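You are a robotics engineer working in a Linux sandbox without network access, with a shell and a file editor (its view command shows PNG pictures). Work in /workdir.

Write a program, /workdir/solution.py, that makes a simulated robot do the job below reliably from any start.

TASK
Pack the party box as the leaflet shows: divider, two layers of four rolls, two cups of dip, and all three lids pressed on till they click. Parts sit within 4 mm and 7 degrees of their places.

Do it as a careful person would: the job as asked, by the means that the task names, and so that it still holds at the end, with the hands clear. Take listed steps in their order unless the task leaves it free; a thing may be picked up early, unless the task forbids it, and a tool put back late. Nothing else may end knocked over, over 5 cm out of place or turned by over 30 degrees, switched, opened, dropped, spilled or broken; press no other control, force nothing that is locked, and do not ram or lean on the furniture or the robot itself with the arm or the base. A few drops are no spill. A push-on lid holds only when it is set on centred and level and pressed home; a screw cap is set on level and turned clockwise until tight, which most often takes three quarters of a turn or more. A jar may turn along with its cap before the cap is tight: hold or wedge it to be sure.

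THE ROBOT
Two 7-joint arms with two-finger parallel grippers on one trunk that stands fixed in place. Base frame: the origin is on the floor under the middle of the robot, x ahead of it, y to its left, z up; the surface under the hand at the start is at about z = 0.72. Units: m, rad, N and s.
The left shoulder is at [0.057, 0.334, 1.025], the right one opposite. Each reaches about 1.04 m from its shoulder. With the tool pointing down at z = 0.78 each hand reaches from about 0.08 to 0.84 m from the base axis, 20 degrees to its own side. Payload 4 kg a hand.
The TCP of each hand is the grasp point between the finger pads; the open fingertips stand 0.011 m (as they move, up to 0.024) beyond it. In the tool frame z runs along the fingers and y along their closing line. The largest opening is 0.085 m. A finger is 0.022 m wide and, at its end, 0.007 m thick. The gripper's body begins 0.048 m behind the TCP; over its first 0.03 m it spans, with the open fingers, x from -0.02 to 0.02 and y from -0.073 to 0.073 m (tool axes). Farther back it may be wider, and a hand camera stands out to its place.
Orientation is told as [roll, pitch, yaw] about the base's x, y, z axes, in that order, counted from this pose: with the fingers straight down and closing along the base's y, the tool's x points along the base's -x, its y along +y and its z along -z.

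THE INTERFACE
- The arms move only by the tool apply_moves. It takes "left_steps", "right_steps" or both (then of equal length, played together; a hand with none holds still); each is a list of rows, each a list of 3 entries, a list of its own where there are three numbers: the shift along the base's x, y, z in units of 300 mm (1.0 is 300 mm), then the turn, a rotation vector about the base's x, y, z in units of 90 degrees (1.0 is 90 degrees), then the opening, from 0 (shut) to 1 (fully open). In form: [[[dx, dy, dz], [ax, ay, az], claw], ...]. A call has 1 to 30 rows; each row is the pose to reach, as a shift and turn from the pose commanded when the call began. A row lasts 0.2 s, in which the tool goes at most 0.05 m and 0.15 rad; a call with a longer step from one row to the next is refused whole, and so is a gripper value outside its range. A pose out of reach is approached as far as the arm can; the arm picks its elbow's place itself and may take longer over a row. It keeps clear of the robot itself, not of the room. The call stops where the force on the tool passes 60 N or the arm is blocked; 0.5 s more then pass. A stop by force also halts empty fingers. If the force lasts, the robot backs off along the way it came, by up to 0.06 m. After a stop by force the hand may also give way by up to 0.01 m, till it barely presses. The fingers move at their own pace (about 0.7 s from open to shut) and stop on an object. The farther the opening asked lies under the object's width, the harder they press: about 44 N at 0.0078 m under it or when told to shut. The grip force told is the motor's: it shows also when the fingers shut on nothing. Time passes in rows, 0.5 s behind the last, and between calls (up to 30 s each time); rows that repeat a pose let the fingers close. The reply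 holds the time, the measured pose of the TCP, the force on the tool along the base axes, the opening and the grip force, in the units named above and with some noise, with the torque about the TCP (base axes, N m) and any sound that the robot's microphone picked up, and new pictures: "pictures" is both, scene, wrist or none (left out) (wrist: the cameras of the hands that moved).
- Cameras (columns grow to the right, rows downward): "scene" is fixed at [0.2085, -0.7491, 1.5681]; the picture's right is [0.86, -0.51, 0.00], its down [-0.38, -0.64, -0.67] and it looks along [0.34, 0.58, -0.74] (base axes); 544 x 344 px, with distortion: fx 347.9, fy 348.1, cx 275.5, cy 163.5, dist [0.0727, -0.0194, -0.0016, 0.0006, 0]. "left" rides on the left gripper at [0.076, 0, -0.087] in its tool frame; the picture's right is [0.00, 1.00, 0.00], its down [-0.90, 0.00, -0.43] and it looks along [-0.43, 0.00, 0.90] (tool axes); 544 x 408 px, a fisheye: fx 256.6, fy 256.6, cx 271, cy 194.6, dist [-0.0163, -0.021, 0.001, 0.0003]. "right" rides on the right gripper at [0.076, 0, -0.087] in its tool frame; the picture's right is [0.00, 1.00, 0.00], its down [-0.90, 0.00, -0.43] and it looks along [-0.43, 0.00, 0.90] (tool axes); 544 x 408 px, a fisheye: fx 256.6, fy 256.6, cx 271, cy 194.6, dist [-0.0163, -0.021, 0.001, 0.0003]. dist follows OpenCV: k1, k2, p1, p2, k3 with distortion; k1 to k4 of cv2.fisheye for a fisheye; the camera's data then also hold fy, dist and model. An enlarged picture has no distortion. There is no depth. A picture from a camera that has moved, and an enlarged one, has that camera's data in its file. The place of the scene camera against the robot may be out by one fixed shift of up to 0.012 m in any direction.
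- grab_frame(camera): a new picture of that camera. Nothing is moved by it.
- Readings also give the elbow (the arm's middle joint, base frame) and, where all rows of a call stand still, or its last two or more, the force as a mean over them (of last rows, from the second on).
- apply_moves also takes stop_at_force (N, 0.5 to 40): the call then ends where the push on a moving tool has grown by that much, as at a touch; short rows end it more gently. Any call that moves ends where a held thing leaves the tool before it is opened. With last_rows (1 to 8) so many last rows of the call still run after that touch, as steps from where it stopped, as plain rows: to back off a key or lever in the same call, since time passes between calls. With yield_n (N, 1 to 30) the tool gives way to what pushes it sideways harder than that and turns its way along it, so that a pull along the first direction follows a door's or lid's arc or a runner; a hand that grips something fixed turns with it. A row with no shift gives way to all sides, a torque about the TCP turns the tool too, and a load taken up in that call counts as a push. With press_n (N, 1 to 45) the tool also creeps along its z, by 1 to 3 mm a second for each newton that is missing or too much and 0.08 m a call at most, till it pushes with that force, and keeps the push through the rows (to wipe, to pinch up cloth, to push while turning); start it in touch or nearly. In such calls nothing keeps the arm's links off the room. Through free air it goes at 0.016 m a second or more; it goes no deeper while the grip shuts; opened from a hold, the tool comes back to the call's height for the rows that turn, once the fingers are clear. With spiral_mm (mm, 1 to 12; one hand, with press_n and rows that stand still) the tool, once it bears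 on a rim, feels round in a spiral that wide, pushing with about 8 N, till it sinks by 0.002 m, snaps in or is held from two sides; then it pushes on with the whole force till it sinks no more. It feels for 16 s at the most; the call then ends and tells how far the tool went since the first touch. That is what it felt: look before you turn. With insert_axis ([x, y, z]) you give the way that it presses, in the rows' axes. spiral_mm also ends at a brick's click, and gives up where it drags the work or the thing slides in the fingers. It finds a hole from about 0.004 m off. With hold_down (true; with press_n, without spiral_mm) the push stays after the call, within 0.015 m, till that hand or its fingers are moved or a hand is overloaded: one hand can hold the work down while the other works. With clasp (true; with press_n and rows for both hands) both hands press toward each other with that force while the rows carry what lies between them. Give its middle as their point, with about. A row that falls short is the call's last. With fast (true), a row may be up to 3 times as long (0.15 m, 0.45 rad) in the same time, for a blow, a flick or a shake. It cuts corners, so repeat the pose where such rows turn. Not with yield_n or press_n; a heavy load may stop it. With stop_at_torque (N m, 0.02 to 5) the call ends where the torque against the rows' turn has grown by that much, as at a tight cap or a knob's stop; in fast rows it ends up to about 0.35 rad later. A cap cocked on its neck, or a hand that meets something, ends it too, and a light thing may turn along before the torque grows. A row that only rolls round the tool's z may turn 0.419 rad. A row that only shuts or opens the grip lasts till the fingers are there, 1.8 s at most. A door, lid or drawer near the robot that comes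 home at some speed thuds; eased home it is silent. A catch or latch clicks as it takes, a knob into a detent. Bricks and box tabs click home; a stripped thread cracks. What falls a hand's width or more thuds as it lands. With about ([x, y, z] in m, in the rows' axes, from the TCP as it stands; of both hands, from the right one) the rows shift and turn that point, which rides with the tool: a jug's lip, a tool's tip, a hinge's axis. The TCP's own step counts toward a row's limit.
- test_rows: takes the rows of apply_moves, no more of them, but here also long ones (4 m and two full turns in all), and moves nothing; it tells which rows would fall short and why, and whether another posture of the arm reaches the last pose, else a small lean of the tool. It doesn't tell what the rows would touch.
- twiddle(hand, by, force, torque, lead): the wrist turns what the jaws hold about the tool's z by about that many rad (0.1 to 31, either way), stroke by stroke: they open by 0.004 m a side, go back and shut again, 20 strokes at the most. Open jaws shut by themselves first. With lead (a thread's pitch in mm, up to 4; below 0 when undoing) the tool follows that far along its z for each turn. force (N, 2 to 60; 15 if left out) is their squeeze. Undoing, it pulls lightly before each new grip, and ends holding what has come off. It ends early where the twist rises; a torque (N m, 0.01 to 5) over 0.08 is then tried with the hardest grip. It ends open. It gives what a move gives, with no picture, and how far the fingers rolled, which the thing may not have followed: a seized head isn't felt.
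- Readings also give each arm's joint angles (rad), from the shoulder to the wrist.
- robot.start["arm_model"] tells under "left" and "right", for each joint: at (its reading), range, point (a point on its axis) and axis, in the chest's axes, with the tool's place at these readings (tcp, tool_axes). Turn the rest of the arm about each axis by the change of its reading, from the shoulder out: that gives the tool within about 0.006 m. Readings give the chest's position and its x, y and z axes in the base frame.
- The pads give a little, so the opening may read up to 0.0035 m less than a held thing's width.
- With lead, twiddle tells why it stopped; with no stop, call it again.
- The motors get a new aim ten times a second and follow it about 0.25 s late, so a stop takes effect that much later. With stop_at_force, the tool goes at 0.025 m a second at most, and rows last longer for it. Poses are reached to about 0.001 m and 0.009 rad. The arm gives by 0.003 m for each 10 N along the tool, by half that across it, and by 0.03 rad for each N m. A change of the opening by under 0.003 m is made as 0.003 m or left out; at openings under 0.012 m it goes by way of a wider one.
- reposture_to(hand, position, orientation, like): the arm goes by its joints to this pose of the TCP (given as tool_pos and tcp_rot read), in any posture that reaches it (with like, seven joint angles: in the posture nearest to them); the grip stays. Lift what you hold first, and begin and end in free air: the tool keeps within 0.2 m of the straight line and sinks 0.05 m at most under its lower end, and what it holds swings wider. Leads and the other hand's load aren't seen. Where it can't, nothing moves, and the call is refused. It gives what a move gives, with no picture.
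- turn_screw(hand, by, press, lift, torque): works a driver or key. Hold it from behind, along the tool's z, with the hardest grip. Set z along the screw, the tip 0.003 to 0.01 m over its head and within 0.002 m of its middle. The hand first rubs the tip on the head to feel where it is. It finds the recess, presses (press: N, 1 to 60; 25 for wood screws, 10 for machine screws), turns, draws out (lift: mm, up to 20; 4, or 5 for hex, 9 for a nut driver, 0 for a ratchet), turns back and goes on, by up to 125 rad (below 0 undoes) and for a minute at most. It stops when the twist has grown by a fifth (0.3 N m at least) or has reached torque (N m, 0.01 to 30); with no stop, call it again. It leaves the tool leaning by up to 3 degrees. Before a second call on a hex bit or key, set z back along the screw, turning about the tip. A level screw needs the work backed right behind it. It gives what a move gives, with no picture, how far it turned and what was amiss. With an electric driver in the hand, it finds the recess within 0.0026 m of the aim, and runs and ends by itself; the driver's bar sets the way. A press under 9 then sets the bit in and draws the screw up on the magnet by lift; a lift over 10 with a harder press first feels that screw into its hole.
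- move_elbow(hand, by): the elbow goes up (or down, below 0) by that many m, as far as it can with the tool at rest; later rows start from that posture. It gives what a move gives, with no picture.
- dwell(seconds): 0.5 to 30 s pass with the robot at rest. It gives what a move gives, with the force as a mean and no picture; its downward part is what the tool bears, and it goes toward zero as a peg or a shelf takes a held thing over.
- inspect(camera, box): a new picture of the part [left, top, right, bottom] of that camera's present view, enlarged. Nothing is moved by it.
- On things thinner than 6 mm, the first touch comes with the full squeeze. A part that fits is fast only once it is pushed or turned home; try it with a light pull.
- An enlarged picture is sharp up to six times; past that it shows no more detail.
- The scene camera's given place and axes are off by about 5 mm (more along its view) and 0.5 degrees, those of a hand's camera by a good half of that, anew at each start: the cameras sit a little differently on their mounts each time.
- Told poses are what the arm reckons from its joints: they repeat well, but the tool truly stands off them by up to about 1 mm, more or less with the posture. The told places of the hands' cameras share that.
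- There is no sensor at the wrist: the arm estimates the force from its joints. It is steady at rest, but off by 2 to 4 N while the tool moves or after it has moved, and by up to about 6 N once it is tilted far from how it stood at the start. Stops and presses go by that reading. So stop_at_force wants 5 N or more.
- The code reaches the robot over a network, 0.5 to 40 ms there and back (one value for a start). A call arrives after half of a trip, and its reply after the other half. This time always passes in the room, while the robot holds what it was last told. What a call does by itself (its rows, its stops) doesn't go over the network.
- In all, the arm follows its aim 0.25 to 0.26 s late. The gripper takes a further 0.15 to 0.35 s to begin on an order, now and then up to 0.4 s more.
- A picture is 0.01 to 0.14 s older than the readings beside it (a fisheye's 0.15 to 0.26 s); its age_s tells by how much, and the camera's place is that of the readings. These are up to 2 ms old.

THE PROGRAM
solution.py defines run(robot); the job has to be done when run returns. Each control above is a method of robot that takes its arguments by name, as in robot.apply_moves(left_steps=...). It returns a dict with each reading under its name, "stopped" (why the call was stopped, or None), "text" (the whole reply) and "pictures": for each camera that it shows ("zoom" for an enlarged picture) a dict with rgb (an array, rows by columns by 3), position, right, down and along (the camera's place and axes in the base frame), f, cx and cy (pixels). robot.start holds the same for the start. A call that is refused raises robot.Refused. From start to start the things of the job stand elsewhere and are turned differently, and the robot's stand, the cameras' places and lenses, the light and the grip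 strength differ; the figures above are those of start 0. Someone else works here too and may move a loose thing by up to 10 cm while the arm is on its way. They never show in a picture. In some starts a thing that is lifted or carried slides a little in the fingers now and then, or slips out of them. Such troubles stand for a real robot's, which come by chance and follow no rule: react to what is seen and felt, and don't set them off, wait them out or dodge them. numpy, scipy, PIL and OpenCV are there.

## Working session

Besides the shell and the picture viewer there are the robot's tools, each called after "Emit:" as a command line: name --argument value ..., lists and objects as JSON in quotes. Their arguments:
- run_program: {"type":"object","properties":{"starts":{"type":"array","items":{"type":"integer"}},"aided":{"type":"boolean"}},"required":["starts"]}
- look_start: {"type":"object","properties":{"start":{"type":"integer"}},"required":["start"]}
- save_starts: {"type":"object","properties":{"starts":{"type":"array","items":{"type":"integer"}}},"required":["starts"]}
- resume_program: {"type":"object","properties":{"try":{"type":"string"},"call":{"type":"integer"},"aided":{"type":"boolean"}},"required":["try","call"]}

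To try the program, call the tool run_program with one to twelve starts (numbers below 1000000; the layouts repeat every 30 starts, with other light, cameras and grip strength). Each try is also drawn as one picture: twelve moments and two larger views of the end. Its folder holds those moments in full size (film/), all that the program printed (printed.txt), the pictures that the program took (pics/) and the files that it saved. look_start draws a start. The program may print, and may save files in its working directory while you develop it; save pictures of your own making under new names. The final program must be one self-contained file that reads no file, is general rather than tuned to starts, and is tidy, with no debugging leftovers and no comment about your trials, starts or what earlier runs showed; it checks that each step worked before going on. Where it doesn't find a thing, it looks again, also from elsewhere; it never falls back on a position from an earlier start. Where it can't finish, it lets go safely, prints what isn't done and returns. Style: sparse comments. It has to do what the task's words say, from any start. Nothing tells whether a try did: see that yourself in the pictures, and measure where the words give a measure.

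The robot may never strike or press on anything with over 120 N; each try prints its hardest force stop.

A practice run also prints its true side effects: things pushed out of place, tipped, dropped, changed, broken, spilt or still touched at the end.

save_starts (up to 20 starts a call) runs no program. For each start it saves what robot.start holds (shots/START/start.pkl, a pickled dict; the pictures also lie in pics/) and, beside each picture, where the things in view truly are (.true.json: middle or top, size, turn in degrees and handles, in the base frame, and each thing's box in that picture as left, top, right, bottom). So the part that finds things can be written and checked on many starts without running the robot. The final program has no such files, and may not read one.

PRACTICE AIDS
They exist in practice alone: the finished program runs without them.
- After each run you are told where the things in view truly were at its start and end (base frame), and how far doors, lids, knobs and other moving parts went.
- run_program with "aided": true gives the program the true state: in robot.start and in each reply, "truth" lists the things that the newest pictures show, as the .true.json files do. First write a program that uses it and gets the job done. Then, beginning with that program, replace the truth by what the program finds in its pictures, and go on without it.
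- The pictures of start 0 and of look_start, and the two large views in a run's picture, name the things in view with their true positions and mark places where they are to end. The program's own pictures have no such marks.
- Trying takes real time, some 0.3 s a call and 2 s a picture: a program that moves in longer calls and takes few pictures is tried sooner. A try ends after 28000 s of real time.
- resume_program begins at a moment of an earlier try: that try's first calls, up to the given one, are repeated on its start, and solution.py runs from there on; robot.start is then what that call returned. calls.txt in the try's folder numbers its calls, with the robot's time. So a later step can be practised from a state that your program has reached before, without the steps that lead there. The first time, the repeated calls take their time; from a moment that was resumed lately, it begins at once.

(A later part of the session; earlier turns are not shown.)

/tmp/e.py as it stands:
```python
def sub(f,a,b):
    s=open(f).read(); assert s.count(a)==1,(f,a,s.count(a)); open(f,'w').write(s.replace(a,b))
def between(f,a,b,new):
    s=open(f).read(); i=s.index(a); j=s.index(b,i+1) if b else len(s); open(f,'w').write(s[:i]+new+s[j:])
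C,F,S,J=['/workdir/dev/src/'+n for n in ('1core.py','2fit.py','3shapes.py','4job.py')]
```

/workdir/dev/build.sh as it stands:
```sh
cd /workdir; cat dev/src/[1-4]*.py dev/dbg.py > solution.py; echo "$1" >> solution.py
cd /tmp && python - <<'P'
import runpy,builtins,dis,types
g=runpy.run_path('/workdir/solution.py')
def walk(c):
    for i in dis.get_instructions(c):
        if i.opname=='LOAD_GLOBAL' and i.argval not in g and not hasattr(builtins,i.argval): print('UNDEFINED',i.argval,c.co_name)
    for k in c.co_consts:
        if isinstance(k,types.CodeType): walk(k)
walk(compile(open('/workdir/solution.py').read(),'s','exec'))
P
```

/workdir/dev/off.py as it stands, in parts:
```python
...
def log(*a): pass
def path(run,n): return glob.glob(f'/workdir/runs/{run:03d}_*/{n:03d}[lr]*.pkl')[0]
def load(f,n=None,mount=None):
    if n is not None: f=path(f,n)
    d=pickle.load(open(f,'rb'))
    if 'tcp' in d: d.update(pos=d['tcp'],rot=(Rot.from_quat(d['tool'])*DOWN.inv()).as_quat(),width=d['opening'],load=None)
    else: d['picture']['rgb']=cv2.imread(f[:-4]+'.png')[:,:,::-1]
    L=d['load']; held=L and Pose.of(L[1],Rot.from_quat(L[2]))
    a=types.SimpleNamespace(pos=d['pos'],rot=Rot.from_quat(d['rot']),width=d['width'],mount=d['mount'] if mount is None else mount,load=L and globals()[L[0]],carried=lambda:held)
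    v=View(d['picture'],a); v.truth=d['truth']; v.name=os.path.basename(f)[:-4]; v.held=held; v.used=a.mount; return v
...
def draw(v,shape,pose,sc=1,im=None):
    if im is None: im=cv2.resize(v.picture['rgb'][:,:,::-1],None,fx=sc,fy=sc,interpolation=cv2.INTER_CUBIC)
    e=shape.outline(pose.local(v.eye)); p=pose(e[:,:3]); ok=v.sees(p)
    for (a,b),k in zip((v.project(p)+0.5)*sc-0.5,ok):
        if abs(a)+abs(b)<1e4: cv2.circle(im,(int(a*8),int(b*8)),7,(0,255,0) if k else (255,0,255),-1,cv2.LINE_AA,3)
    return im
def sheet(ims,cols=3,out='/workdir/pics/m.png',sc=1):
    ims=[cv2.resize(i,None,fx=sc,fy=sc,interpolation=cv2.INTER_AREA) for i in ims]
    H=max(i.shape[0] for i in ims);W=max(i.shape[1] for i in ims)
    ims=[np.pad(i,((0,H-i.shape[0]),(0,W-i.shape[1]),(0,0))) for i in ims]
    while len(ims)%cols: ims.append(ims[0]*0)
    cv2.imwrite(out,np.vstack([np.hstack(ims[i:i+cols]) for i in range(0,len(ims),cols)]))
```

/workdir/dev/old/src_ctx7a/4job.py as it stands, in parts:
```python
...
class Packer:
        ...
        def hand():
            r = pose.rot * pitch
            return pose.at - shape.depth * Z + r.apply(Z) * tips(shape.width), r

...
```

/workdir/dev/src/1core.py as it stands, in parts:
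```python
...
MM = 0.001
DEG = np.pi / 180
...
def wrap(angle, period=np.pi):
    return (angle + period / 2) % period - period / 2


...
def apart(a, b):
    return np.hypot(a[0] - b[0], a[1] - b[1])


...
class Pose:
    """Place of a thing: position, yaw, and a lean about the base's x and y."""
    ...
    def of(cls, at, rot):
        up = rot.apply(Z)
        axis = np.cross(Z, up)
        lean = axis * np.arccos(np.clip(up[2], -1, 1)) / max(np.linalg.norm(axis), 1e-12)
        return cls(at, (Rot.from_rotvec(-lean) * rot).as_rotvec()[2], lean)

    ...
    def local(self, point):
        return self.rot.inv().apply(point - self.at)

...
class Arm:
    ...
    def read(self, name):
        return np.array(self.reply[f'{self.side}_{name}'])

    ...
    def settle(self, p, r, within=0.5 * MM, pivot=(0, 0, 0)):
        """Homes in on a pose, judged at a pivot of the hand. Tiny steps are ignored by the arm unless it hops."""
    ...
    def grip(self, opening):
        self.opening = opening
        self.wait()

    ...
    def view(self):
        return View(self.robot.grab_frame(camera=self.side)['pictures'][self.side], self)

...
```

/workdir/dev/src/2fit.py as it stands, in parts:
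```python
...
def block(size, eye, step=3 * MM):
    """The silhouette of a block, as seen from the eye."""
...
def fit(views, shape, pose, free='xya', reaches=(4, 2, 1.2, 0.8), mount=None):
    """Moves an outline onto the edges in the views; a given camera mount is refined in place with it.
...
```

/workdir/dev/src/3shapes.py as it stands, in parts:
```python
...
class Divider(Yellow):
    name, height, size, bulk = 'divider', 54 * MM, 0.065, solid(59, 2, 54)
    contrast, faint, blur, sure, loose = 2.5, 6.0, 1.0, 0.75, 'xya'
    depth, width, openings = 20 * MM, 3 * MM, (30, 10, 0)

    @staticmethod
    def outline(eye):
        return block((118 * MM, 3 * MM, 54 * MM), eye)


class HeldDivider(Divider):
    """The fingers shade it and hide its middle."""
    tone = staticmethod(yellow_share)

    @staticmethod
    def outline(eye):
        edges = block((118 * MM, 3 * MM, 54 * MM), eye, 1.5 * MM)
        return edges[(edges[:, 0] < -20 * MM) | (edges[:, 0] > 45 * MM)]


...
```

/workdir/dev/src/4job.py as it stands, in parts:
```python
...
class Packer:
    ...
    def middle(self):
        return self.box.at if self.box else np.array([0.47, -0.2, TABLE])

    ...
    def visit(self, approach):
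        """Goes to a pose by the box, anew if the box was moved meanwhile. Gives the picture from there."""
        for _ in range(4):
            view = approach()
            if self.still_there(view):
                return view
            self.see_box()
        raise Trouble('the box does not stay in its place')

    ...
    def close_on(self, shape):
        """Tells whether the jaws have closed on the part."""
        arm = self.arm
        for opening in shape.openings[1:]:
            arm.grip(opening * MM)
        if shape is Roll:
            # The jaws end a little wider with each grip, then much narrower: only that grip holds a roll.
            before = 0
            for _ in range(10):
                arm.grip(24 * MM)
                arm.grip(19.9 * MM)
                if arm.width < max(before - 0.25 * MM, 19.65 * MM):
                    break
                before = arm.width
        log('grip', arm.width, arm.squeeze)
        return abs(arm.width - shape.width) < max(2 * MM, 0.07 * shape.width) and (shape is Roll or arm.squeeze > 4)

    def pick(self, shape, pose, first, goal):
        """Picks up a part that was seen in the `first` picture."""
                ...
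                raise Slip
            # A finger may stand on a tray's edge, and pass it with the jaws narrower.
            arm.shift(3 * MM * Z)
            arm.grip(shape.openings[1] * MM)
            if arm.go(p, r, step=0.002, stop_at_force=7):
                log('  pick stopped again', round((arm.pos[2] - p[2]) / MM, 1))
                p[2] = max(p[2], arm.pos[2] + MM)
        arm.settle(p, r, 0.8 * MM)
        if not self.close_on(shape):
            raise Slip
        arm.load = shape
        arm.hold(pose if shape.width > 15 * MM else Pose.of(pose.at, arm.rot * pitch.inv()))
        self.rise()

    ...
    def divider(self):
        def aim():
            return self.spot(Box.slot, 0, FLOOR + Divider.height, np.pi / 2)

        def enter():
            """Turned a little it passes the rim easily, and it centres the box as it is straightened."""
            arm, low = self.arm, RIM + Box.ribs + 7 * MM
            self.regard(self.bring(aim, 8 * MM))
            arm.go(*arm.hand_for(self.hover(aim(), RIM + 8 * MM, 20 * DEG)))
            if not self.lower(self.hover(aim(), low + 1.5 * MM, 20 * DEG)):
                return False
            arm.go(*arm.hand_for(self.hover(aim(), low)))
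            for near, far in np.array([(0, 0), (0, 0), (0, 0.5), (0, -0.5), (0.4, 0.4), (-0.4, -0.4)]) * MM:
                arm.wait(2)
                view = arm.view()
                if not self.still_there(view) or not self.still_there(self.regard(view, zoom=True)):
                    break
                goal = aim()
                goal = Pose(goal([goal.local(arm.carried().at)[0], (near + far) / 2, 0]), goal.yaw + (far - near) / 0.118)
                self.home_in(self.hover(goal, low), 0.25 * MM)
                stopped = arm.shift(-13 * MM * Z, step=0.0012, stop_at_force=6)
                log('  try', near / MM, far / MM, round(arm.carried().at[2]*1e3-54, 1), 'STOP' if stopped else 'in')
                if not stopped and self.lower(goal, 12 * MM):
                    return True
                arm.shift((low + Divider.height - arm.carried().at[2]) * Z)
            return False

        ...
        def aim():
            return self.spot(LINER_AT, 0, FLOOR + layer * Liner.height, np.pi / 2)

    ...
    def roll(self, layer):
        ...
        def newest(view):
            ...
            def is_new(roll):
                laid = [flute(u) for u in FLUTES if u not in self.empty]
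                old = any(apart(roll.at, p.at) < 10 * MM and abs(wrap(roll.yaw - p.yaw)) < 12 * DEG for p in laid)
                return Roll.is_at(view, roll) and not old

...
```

View /workdir/pics/m.png

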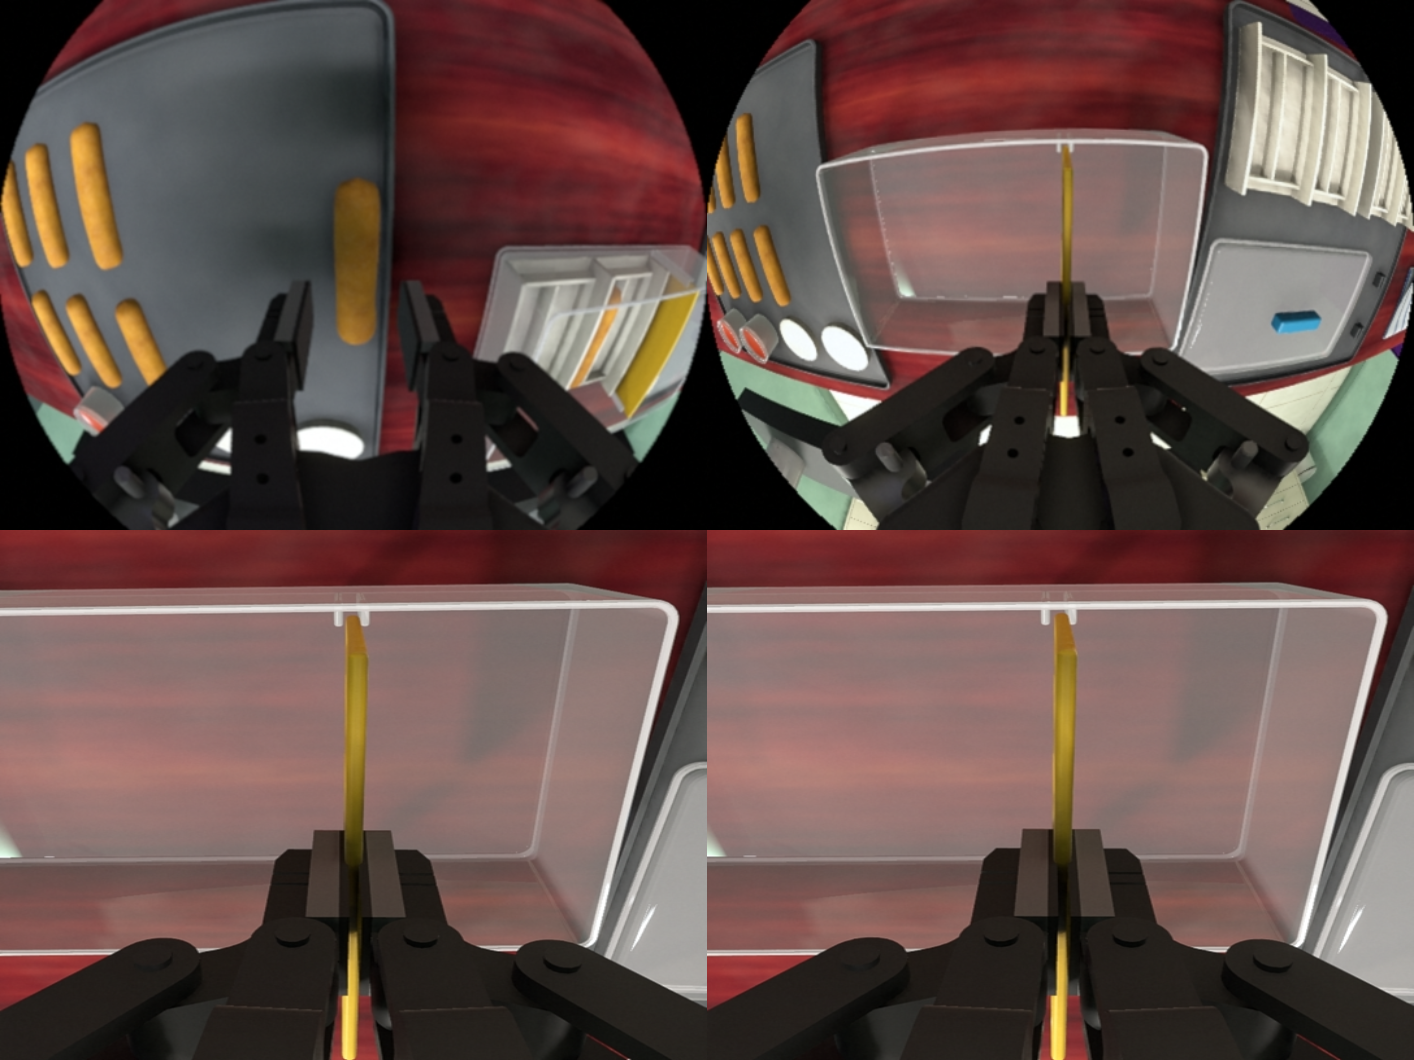

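```bash
cd /workdir; cat > /tmp/a.py <<'P'
exec(open('/workdir/dev/off.py').read())
import re
for d in sorted(glob.glob('runs/04[4-9]_*')+glob.glob('runs/05*')):
    L=open(d+'/log.txt').read() if os.path.exists(d+'/log.txt') else ''
    tries=re.findall(r'(\d+)   try (\S+ \S+) \S+ (\w+)',L)
    if not tries: continue
    out=[]
    for n,o,res in tries[:3]:
        f=glob.glob(f'{d}/{int(n):03d}[lr]z*.pkl')
        if not f: continue
        v=load(f[0]); p=fit([v],HeldDivider,v.held,'xya',(1,.6,.4))
        l=v.hand.local(p.at)
        out.append(f'y{l[1]*1e3:5.2f} a{wrap(p.yaw-v.hand.yaw)/DEG:5.2f} s{p.score:.2f} {res}')
    print(d[5:],len(tries),' | '.join(out))
g=lambda r,n: glob.glob(f'/workdir/runs/{r}/{n:03d}[lr]*.pkl')[0]
v=load(g('052_start20',21)); print(v.rgb.shape)
p=fit([v],HeldDivider,v.held,'xya',(1,.6,.4))
im=draw(v,HeldDivider,p,3); H,W=im.shape[:2]
t=HeldDivider.tone(v.rgb); t=cv2.resize(np.clip(t*2,0,255).astype(np.uint8),None,fx=3,fy=3,interpolation=cv2.INTER_CUBIC); t=cv2.cvtColor(t,cv2.COLOR_GRAY2BGR); t2=draw(v,HeldDivider,p,3,t.copy())
raw=cv2.resize(v.picture['rgb'][:,:,::-1],None,fx=3,fy=3,interpolation=cv2.INTER_CUBIC)
c=lambda i:i[int(H*.1):,W//2-130:W//2+130]
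sheet([c(raw),c(im),c(t),c(t2)],4,sc=min(1,1300/H))
P
python /tmp/a.py
```

```text
045_start14 1 y 0.49 a 0.05 s0.99 in
045_start3 1 y 0.24 a-0.26 s1.00 in
045_start5 2 y 0.20 a-0.11 s1.00 STOP | y 0.01 a-0.04 s1.00 in
045_start7 1 y 0.38 a-0.10 s0.99 in
048_start102 3 y 0.51 a-0.21 s0.99 STOP | y 0.72 a-0.09 s0.98 STOP | y 0.43 a-0.08 s0.99 in
048_start12 1 y 0.47 a-0.06 s0.99 in
048_start123 1 y 0.23 a-0.27 s0.95 in
048_start19 4 y 0.22 a 0.11 s0.96 STOP | y 0.07 a-0.26 s0.93 STOP | y 0.21 a-0.30 s0.91 STOP
048_start22 1 y-0.17 a-0.05 s0.99 in
048_start7 1 y 0.39 a-0.21 s0.99 in
049_start12 1 y 0.59 a-0.11 s1.00 in
049_start25 1 y 0.61 a-0.16 s0.98 in
049_start26 1 y 0.49 a 0.12 s0.97 in
050_start10 5 y 0.53 a 0.49 s0.96 STOP | y 1.13 a 0.92 s0.67 STOP | y 1.32 a 0.89 s0.68 STOP
050_start11 1 y 0.64 a 0.14 s0.98 in
050_start13 1 y-0.15 a-0.03 s1.00 in
050_start15 1 y 0.46 a-0.13 s1.00 in
050_start19 1 y-0.14 a-0.38 s0.88 in
050_start9 1 y 0.43 a-0.03 s1.00 in
051_start17 1 y-0.18 a-0.04 s1.00 in
051_start18 1 y-0.07 a 0.07 s1.00 in
052_start18 1 y-0.50 a-0.06 s1.00 in
052_start20 24 y 0.77 a 0.81 s1.00 STOP | y 0.45 a 0.91 s0.98 STOP | y 0.78 a 0.81 s0.96 STOP
052_start21 2 y 0.17 a-0.16 s0.98 STOP | y-0.14 a 0.06 s0.96 in
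(544, 544, 3)
```

View /workdir/pics/m.png

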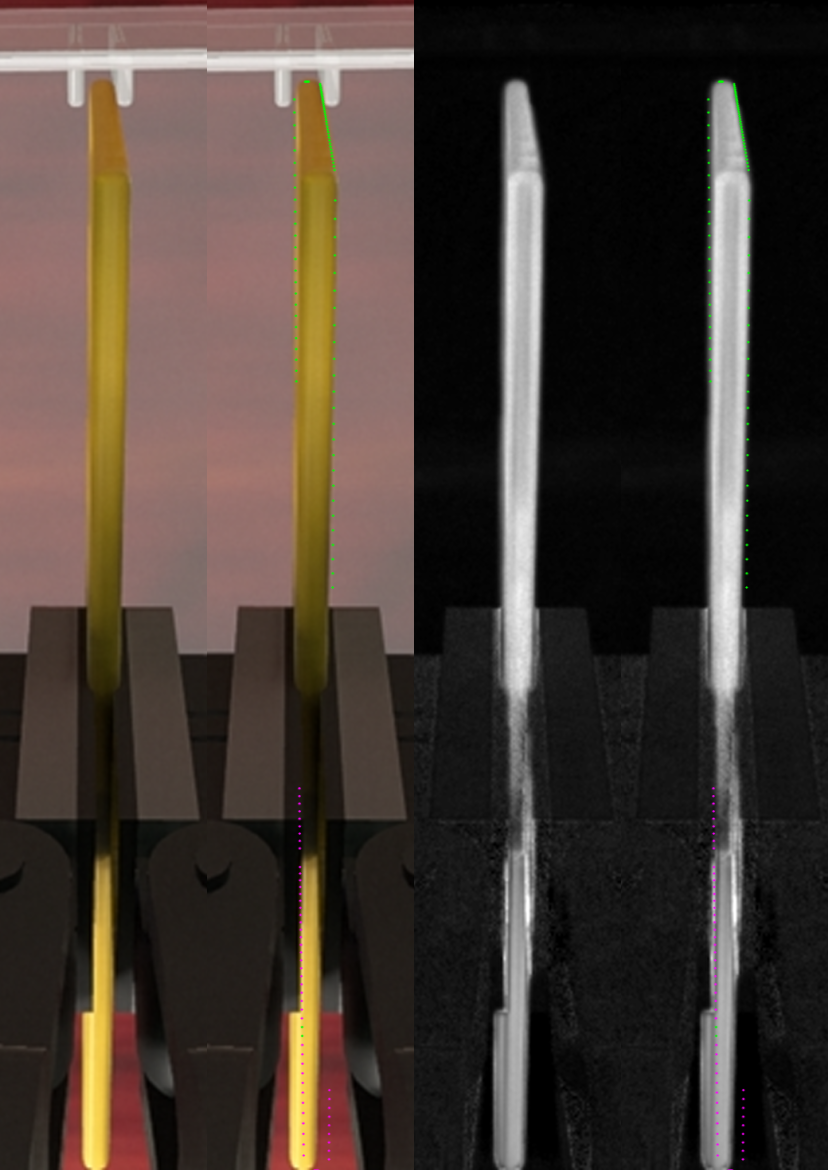

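```bash
cd /workdir; cat > /tmp/a.py <<'P'
exec(open('/workdir/dev/off.py').read())
import re
class Half(HeldDivider):
    @staticmethod
    def outline(eye):
        edges = block((118 * MM, 3 * MM, 54 * MM), eye, 1.5 * MM)
        return edges[edges[:, 0] < -20 * MM]
for d in sorted(glob.glob('runs/04[4-9]_*')+glob.glob('runs/05*')):
    L=open(d+'/log.txt').read() if os.path.exists(d+'/log.txt') else ''
    tries=re.findall(r'(\d+)   try (\S+ \S+) \S+ (\w+)',L)
    for n,o,res in tries[:5]:
        f=glob.glob(f'{d}/{int(n):03d}[lr]z*.pkl')
        if not f: continue
        v=load(f[0]); out=[]
        l=v.hand.local(v.held.at); start=Pose.of(v.hand([l[0],0,l[2]]), v.hand.rot) if v.hand.tilt<2*DEG else Pose(v.hand([l[0],0,l[2]]), v.hand.yaw, v.held.lean)
        for S_,free,st in ((HeldDivider,'xya',v.held),(Half,'xya',start),(Half,'xy',start),(Half,'xyr',start)):
            p=fit([v],S_,st,free,(1,.6,.4))
            e=[v.hand.local(p([x,0,-0.054]))[1]*1e3 for x in (-0.059,0.059)]
            out.append(f'{e[0]:5.2f} {e[1]:5.2f} s{p.score:.2f} rms{np.sqrt((p.misses**2).mean()):.2f}')
        print(f'{d[5:]:13s} {o:9s} {res:4s}',' | '.join(out))
P
python /tmp/a.py
```

```text
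045_start14   0.0 0.0   in    0.43  0.54 s0.99 rms0.39 |  0.43  0.55 s0.99 rms0.39 |  0.44  0.44 s0.99 rms0.39 |  0.39  0.39 s0.99 rms0.39
045_start3    0.0 0.0   in    0.51 -0.03 s1.00 rms0.36 |  0.54  0.55 s1.00 rms0.30 |  0.47  0.47 s1.00 rms0.31 |  0.51  0.51 s1.00 rms0.29
045_start5    0.0 0.0   STOP  0.31  0.08 s1.00 rms0.30 |  0.31  0.08 s1.00 rms0.30 |  0.29  0.29 s1.00 rms0.31 |  0.37  0.37 s1.00 rms0.31
045_start5    0.0 0.0   in    0.05 -0.03 s1.00 rms0.32 |  0.05 -0.03 s1.00 rms0.32 |  0.04  0.04 s1.00 rms0.32 |  0.08  0.08 s1.00 rms0.32
045_start7    0.0 0.0   in    0.48  0.28 s0.99 rms0.38 |  0.48  0.31 s0.99 rms0.39 |  0.46  0.46 s0.99 rms0.38 |  0.46  0.46 s0.99 rms0.38
048_start102  0.0 0.0   STOP  0.72  0.29 s0.99 rms0.39 |  0.72  0.29 s0.99 rms0.39 |  0.67  0.67 s0.99 rms0.39 |  0.77  0.77 s0.98 rms0.40
048_start102  0.0 0.0   STOP  0.82  0.63 s0.98 rms0.42 |  0.82  0.64 s0.98 rms0.42 |  0.80  0.80 s0.98 rms0.41 |  0.77  0.77 s0.99 rms0.41
048_start102  0.0 0.5   in    0.52  0.35 s0.99 rms0.40 |  0.52  0.35 s0.99 rms0.40 |  0.50  0.50 s0.99 rms0.40 |  0.43  0.43 s0.99 rms0.39
048_start12   0.0 0.0   in    0.53  0.41 s0.99 rms0.42 |  0.54  0.37 s0.99 rms0.42 |  0.51  0.51 s0.99 rms0.42 |  0.35  0.35 s0.99 rms0.45
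048_start123  0.0 0.0   in    0.51 -0.05 s0.95 rms0.48 |  0.48  0.73 s0.99 rms0.31 |  0.47  0.47 s1.00 rms0.39 |  0.36  0.36 s0.98 rms0.32
048_start19   0.0 0.0   STOP  0.11  0.33 s0.96 rms0.54 |  0.18 -0.19 s0.93 rms0.54 |  0.14  0.14 s0.97 rms0.53 |  0.43  0.43 s0.88 rms0.56
048_start19   0.0 0.0   STOP  0.34 -0.20 s0.93 rms0.55 |  0.34 -0.17 s0.93 rms0.55 |  0.29  0.29 s0.96 rms0.53 |  0.47  0.47 s0.90 rms0.56
048_start19   0.0 0.5   STOP  0.52 -0.11 s0.91 rms0.56 |  0.51  0.01 s0.92 rms0.55 |  0.47  0.47 s0.92 rms0.54 |  0.59  0.59 s0.91 rms0.54
048_start19   0.0 -0.5  in    0.65  0.11 s0.91 rms0.55 |  0.64  0.14 s0.91 rms0.55 |  0.60  0.60 s0.92 rms0.54 |  0.75  0.75 s0.90 rms0.54
048_start22   0.0 0.0   in   -0.11 -0.23 s0.99 rms0.34 | -0.12 -0.16 s0.99 rms0.35 | -0.13 -0.13 s0.99 rms0.35 | -0.10 -0.10 s0.99 rms0.35
048_start7    0.0 0.0   in    0.60  0.17 s0.99 rms0.40 |  0.59  0.26 s0.99 rms0.39 |  0.54  0.54 s0.99 rms0.39 |  0.66  0.66 s0.98 rms0.41
049_start12   0.0 0.0   in    0.70  0.47 s1.00 rms0.44 |  0.72  0.36 s0.99 rms0.44 |  0.67  0.67 s1.00 rms0.45 |  0.57  0.57 s0.98 rms0.46
049_start25   0.0 0.0   in    0.77  0.45 s0.98 rms0.45 |  0.85 -1.16 s1.00 rms0.39 |  0.74  0.74 s0.81 rms0.52 |  0.34  0.34 s0.98 rms0.39
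049_start26   0.0 0.0   in    0.37  0.62 s0.97 rms0.49 |  0.39  0.45 s0.99 rms0.47 |  0.40  0.40 s0.99 rms0.47 |  0.14  0.14 s0.94 rms0.51
050_start10   0.0 0.0   STOP  0.02  1.03 s0.96 rms0.45 | -0.07  1.75 s0.98 rms0.37 |  0.12  0.12 s1.00 rms0.44 |  0.38  0.38 s0.97 rms0.43
050_start10   0.0 0.0   STOP  0.05  1.95 s0.67 rms0.70 |  0.33 -0.18 s0.81 rms0.66 |  0.29  0.29 s0.79 rms0.68 |  0.40  0.40 s0.85 rms0.50
050_start10   0.0 0.0   STOP  0.29  2.10 s0.68 rms0.67 |  0.61 -0.34 s0.87 rms0.62 |  0.53  0.52 s0.89 rms0.63 |  0.64  0.62 s0.84 rms0.50
050_start10   0.0 0.5   STOP  0.47  2.46 s0.73 rms0.71 |  0.79  0.23 s0.80 rms0.68 |  0.75  0.71 s0.75 rms0.70 |  0.86  0.82 s0.84 rms0.52
050_start10   0.0 0.0   in    0.20  1.03 s0.87 rms0.36 |  0.15  1.49 s1.00 rms0.29 |  0.33  0.33 s1.00 rms0.37 |  0.41  0.41 s1.00 rms0.38
050_start11   0.0 0.0   in    0.49  0.79 s0.98 rms0.42 |  0.51  0.69 s0.99 rms0.40 |  0.53  0.53 s0.99 rms0.41 |  0.32  0.32 s0.99 rms0.42
050_start13   0.0 0.0   in   -0.11 -0.18 s1.00 rms0.32 | -0.31  0.92 s1.00 rms0.27 | -0.18 -0.18 s1.00 rms0.34 | -0.01 -0.01 s1.00 rms0.32
050_start15   0.0 0.0   in    0.59  0.32 s1.00 rms0.38 |  0.47  0.18 s0.98 rms0.44 |  0.56  0.56 s1.00 rms0.40 |  0.21  0.21 s0.99 rms0.46
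050_start19   0.0 0.0   in    0.25 -0.53 s0.88 rms0.63 | -0.16  0.22 s0.98 rms0.39 |  0.19  0.19 s0.90 rms0.61 |  0.42  0.42 s0.88 rms0.60
050_start9    0.0 0.0   in    0.47  0.40 s1.00 rms0.33 |  0.44  0.69 s1.00 rms0.31 |  0.47  0.47 s0.99 rms0.32 |  0.38  0.38 s1.00 rms0.22
051_start17   0.0 0.0   in   -0.14 -0.22 s1.00 rms0.35 | -0.15 -0.10 s1.00 rms0.36 | -0.15 -0.15 s1.00 rms0.36 | -0.30 -0.30 s0.99 rms0.37
051_start18   0.0 0.0   in   -0.13  0.00 s1.00 rms0.35 | -0.13  0.00 s1.00 rms0.35 | -0.12 -0.12 s1.00 rms0.35 | -0.16 -0.16 s1.00 rms0.34
052_start18   0.0 0.0   in   -0.44 -0.57 s1.00 rms0.34 | -0.44 -0.56 s1.00 rms0.34 | -0.45 -0.45 s1.00 rms0.35 | -0.36 -0.36 s1.00 rms0.34
052_start20   0.0 0.0   STOP -0.06  1.60 s1.00 rms0.42 | -0.07  1.86 s0.97 rms0.44 |  0.01  0.01 s0.83 rms0.55 |  0.43  0.43 s0.98 rms0.39
052_start20   0.0 0.0   STOP -0.48  1.38 s0.98 rms0.41 | -0.49  1.59 s0.97 rms0.43 | -0.40 -0.40 s0.82 rms0.55 |  0.02  0.02 s0.98 rms0.40
052_start20   0.0 0.5   STOP -0.06  1.61 s0.96 rms0.42 | -0.07  1.92 s0.96 rms0.44 |  0.01  0.01 s0.82 rms0.53 |  0.42  0.43 s0.97 rms0.39
052_start20   0.0 -0.5  STOP  0.01  1.74 s0.99 rms0.42 |  0.00  1.94 s0.97 rms0.43 |  0.08  0.08 s0.82 rms0.53 |  0.49  0.49 s0.98 rms0.38
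052_start20   0.4 0.4   STOP -0.17  1.54 s0.99 rms0.43 | -0.18  1.69 s0.97 rms0.44 | -0.10 -0.10 s0.83 rms0.54 |  0.33  0.33 s0.95 rms0.40
052_start21   0.0 0.0   STOP  0.33  0.01 s0.98 rms0.46 |  0.34 -0.06 s0.98 rms0.47 |  0.29  0.29 s0.99 rms0.46 |  0.52  0.52 s0.92 rms0.51
052_start21   0.0 0.0   in   -0.19 -0.08 s0.96 rms0.41 | -0.27  0.87 s1.00 rms0.31 | -0.17 -0.17 s1.00 rms0.36 |  0.11  0.11 s0.96 rms0.45
```

```bash
cd /workdir; grep -h " grip 0.0[12]" runs/04[5-9]_*/log.txt runs/05*/log.txt | awk '$3>0.017{print $3, ($4>1.5?"hard":"soft")}' | sort | uniq -c; python - <<'P'
exec(open('/tmp/e.py').read())
sub(S,"contrast, faint, blur, sure, loose = 2.5, 6.0, 1.0, 0.75, 'xya'","contrast, faint, blur, sure, loose = 2.5, 6.0, 1.0, 0.75, 'xyr'")
sub(S,'"""The fingers shade it and hide its middle."""','"""The fingers shade it and hide all but one end; they also set its yaw."""')
sub(S,"edges[(edges[:, 0] < -20 * MM) | (edges[:, 0] > 45 * MM)]","edges[edges[:, 0] < -20 * MM]")
sub(J,"""        def enter():
""","""        def enter(offsets):
""")
sub(J,"for near, far in np.array([(0, 0), (0, 0), (0, 0.5), (0, -0.5), (0.4, 0.4), (-0.4, -0.4)]) * MM:","for near, far in offsets:")
sub(J,"""            for _ in range(4):
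                if enter():
""","""            \"\"\"Feels for the slot, more widely with the end that the camera does not see.\"\"\"
            ends = [(near, near + skew) for near in (0, 0.4, -0.4) for skew in (0, 0.5, -0.5, 1, -1, 1.5, -1.5)]
            ends.sort(key=lambda end: np.hypot(1.5 * end[0], end[1] - end[0]))
            for i in range(0, len(ends), 5):
                if enter(np.array([(0, 0)] + ends[i:i + 5]) * MM):
""")
sub(J,"""        log('grip', arm.width, arm.squeeze)
""","""        log('grip', arm.width, arm.squeeze)
        if shape is Roll and arm.width > 20.3 * MM and arm.squeeze > 1.5:
            return False
""")
sub(J,"""        if not self.close_on(shape):
            raise Slip
""","""        held = self.close_on(shape)
        if not held and shape is Roll:
            # It may lie against a tray's edge, which was then between the jaws.
            arm.grip(shape.openings[0] * MM)
            arm.settle(p + 6.5 * MM * Z, r, 0.8 * MM)
            held = self.close_on(shape)
        if not held:
            raise Slip
""")
sub(J,"""                old = any(apart(roll.at, p.at) < 10 * MM and abs(wrap(roll.yaw - p.yaw)) < 12 * DEG for p in laid)
""","""                ray = roll.at - view.eye
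                behind = view.eye + ray * (aim().at[2] - view.eye[2]) / ray[2]
                old = any(apart(behind, p.at) < 10 * MM and abs(wrap(roll.yaw - p.yaw)) < 12 * DEG for p in laid)
""")
P
grep -n "def close_on" -A22 dev/src/4job.py
```

```text
     53 0.0195 soft
     29 0.0196 soft
      4 0.0198 soft
     30 0.0199 soft
     52 0.02 soft
     12 0.0201 soft
      3 0.0205 hard
     10 0.0208 hard
189:    def close_on(self, shape):
190-        """Tells whether the jaws have closed on the part."""
191-        arm = self.arm
192-        for opening in shape.openings[1:]:
193-            arm.grip(opening * MM)
194-        if shape is Roll:
195-            # The jaws end a little wider with each grip, then much narrower: only that grip holds a roll.
196-            before = 0
197-            for _ in range(10):
198-                arm.grip(24 * MM)
199-                arm.grip(19.9 * MM)
200-                if arm.width < max(before - 0.25 * MM, 19.65 * MM):
201-                    break
202-                before = arm.width
203-        log('grip', arm.width, arm.squeeze)
204-        if shape is Roll and arm.width > 20.3 * MM and arm.squeeze > 1.5:
205-            return False
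206-        return abs(arm.width - shape.width) < max(2 * MM, 0.07 * shape.width) and (shape is Roll or arm.squeeze > 4)
207-
208-    def pick(self, shape, pose, first, goal):
209-        """Picks up a part that was seen in the `first` picture."""
210-        arm = self.arm
211-        pose = Pose(pose.at, handy(pose.yaw) if 'a' in shape.free else self.roomy_yaw(shape, pose, first))
```

```bash
cd /workdir; python - <<'P'
exec(open('/tmp/e.py').read())
between(J,"        log('grip', arm.width, arm.squeeze)\n","    def pick(","""            log('grip', arm.width, arm.squeeze)
            return 18 * MM < arm.width < 20.35 * MM
        log('grip', arm.width, arm.squeeze)
        return abs(arm.width - shape.width) < max(2 * MM, 0.07 * shape.width) and arm.squeeze > 4

""")
P
bash dev/build.sh "SKIP=('liner','roll','cup','box lid')"
```

```text
(no output)
```

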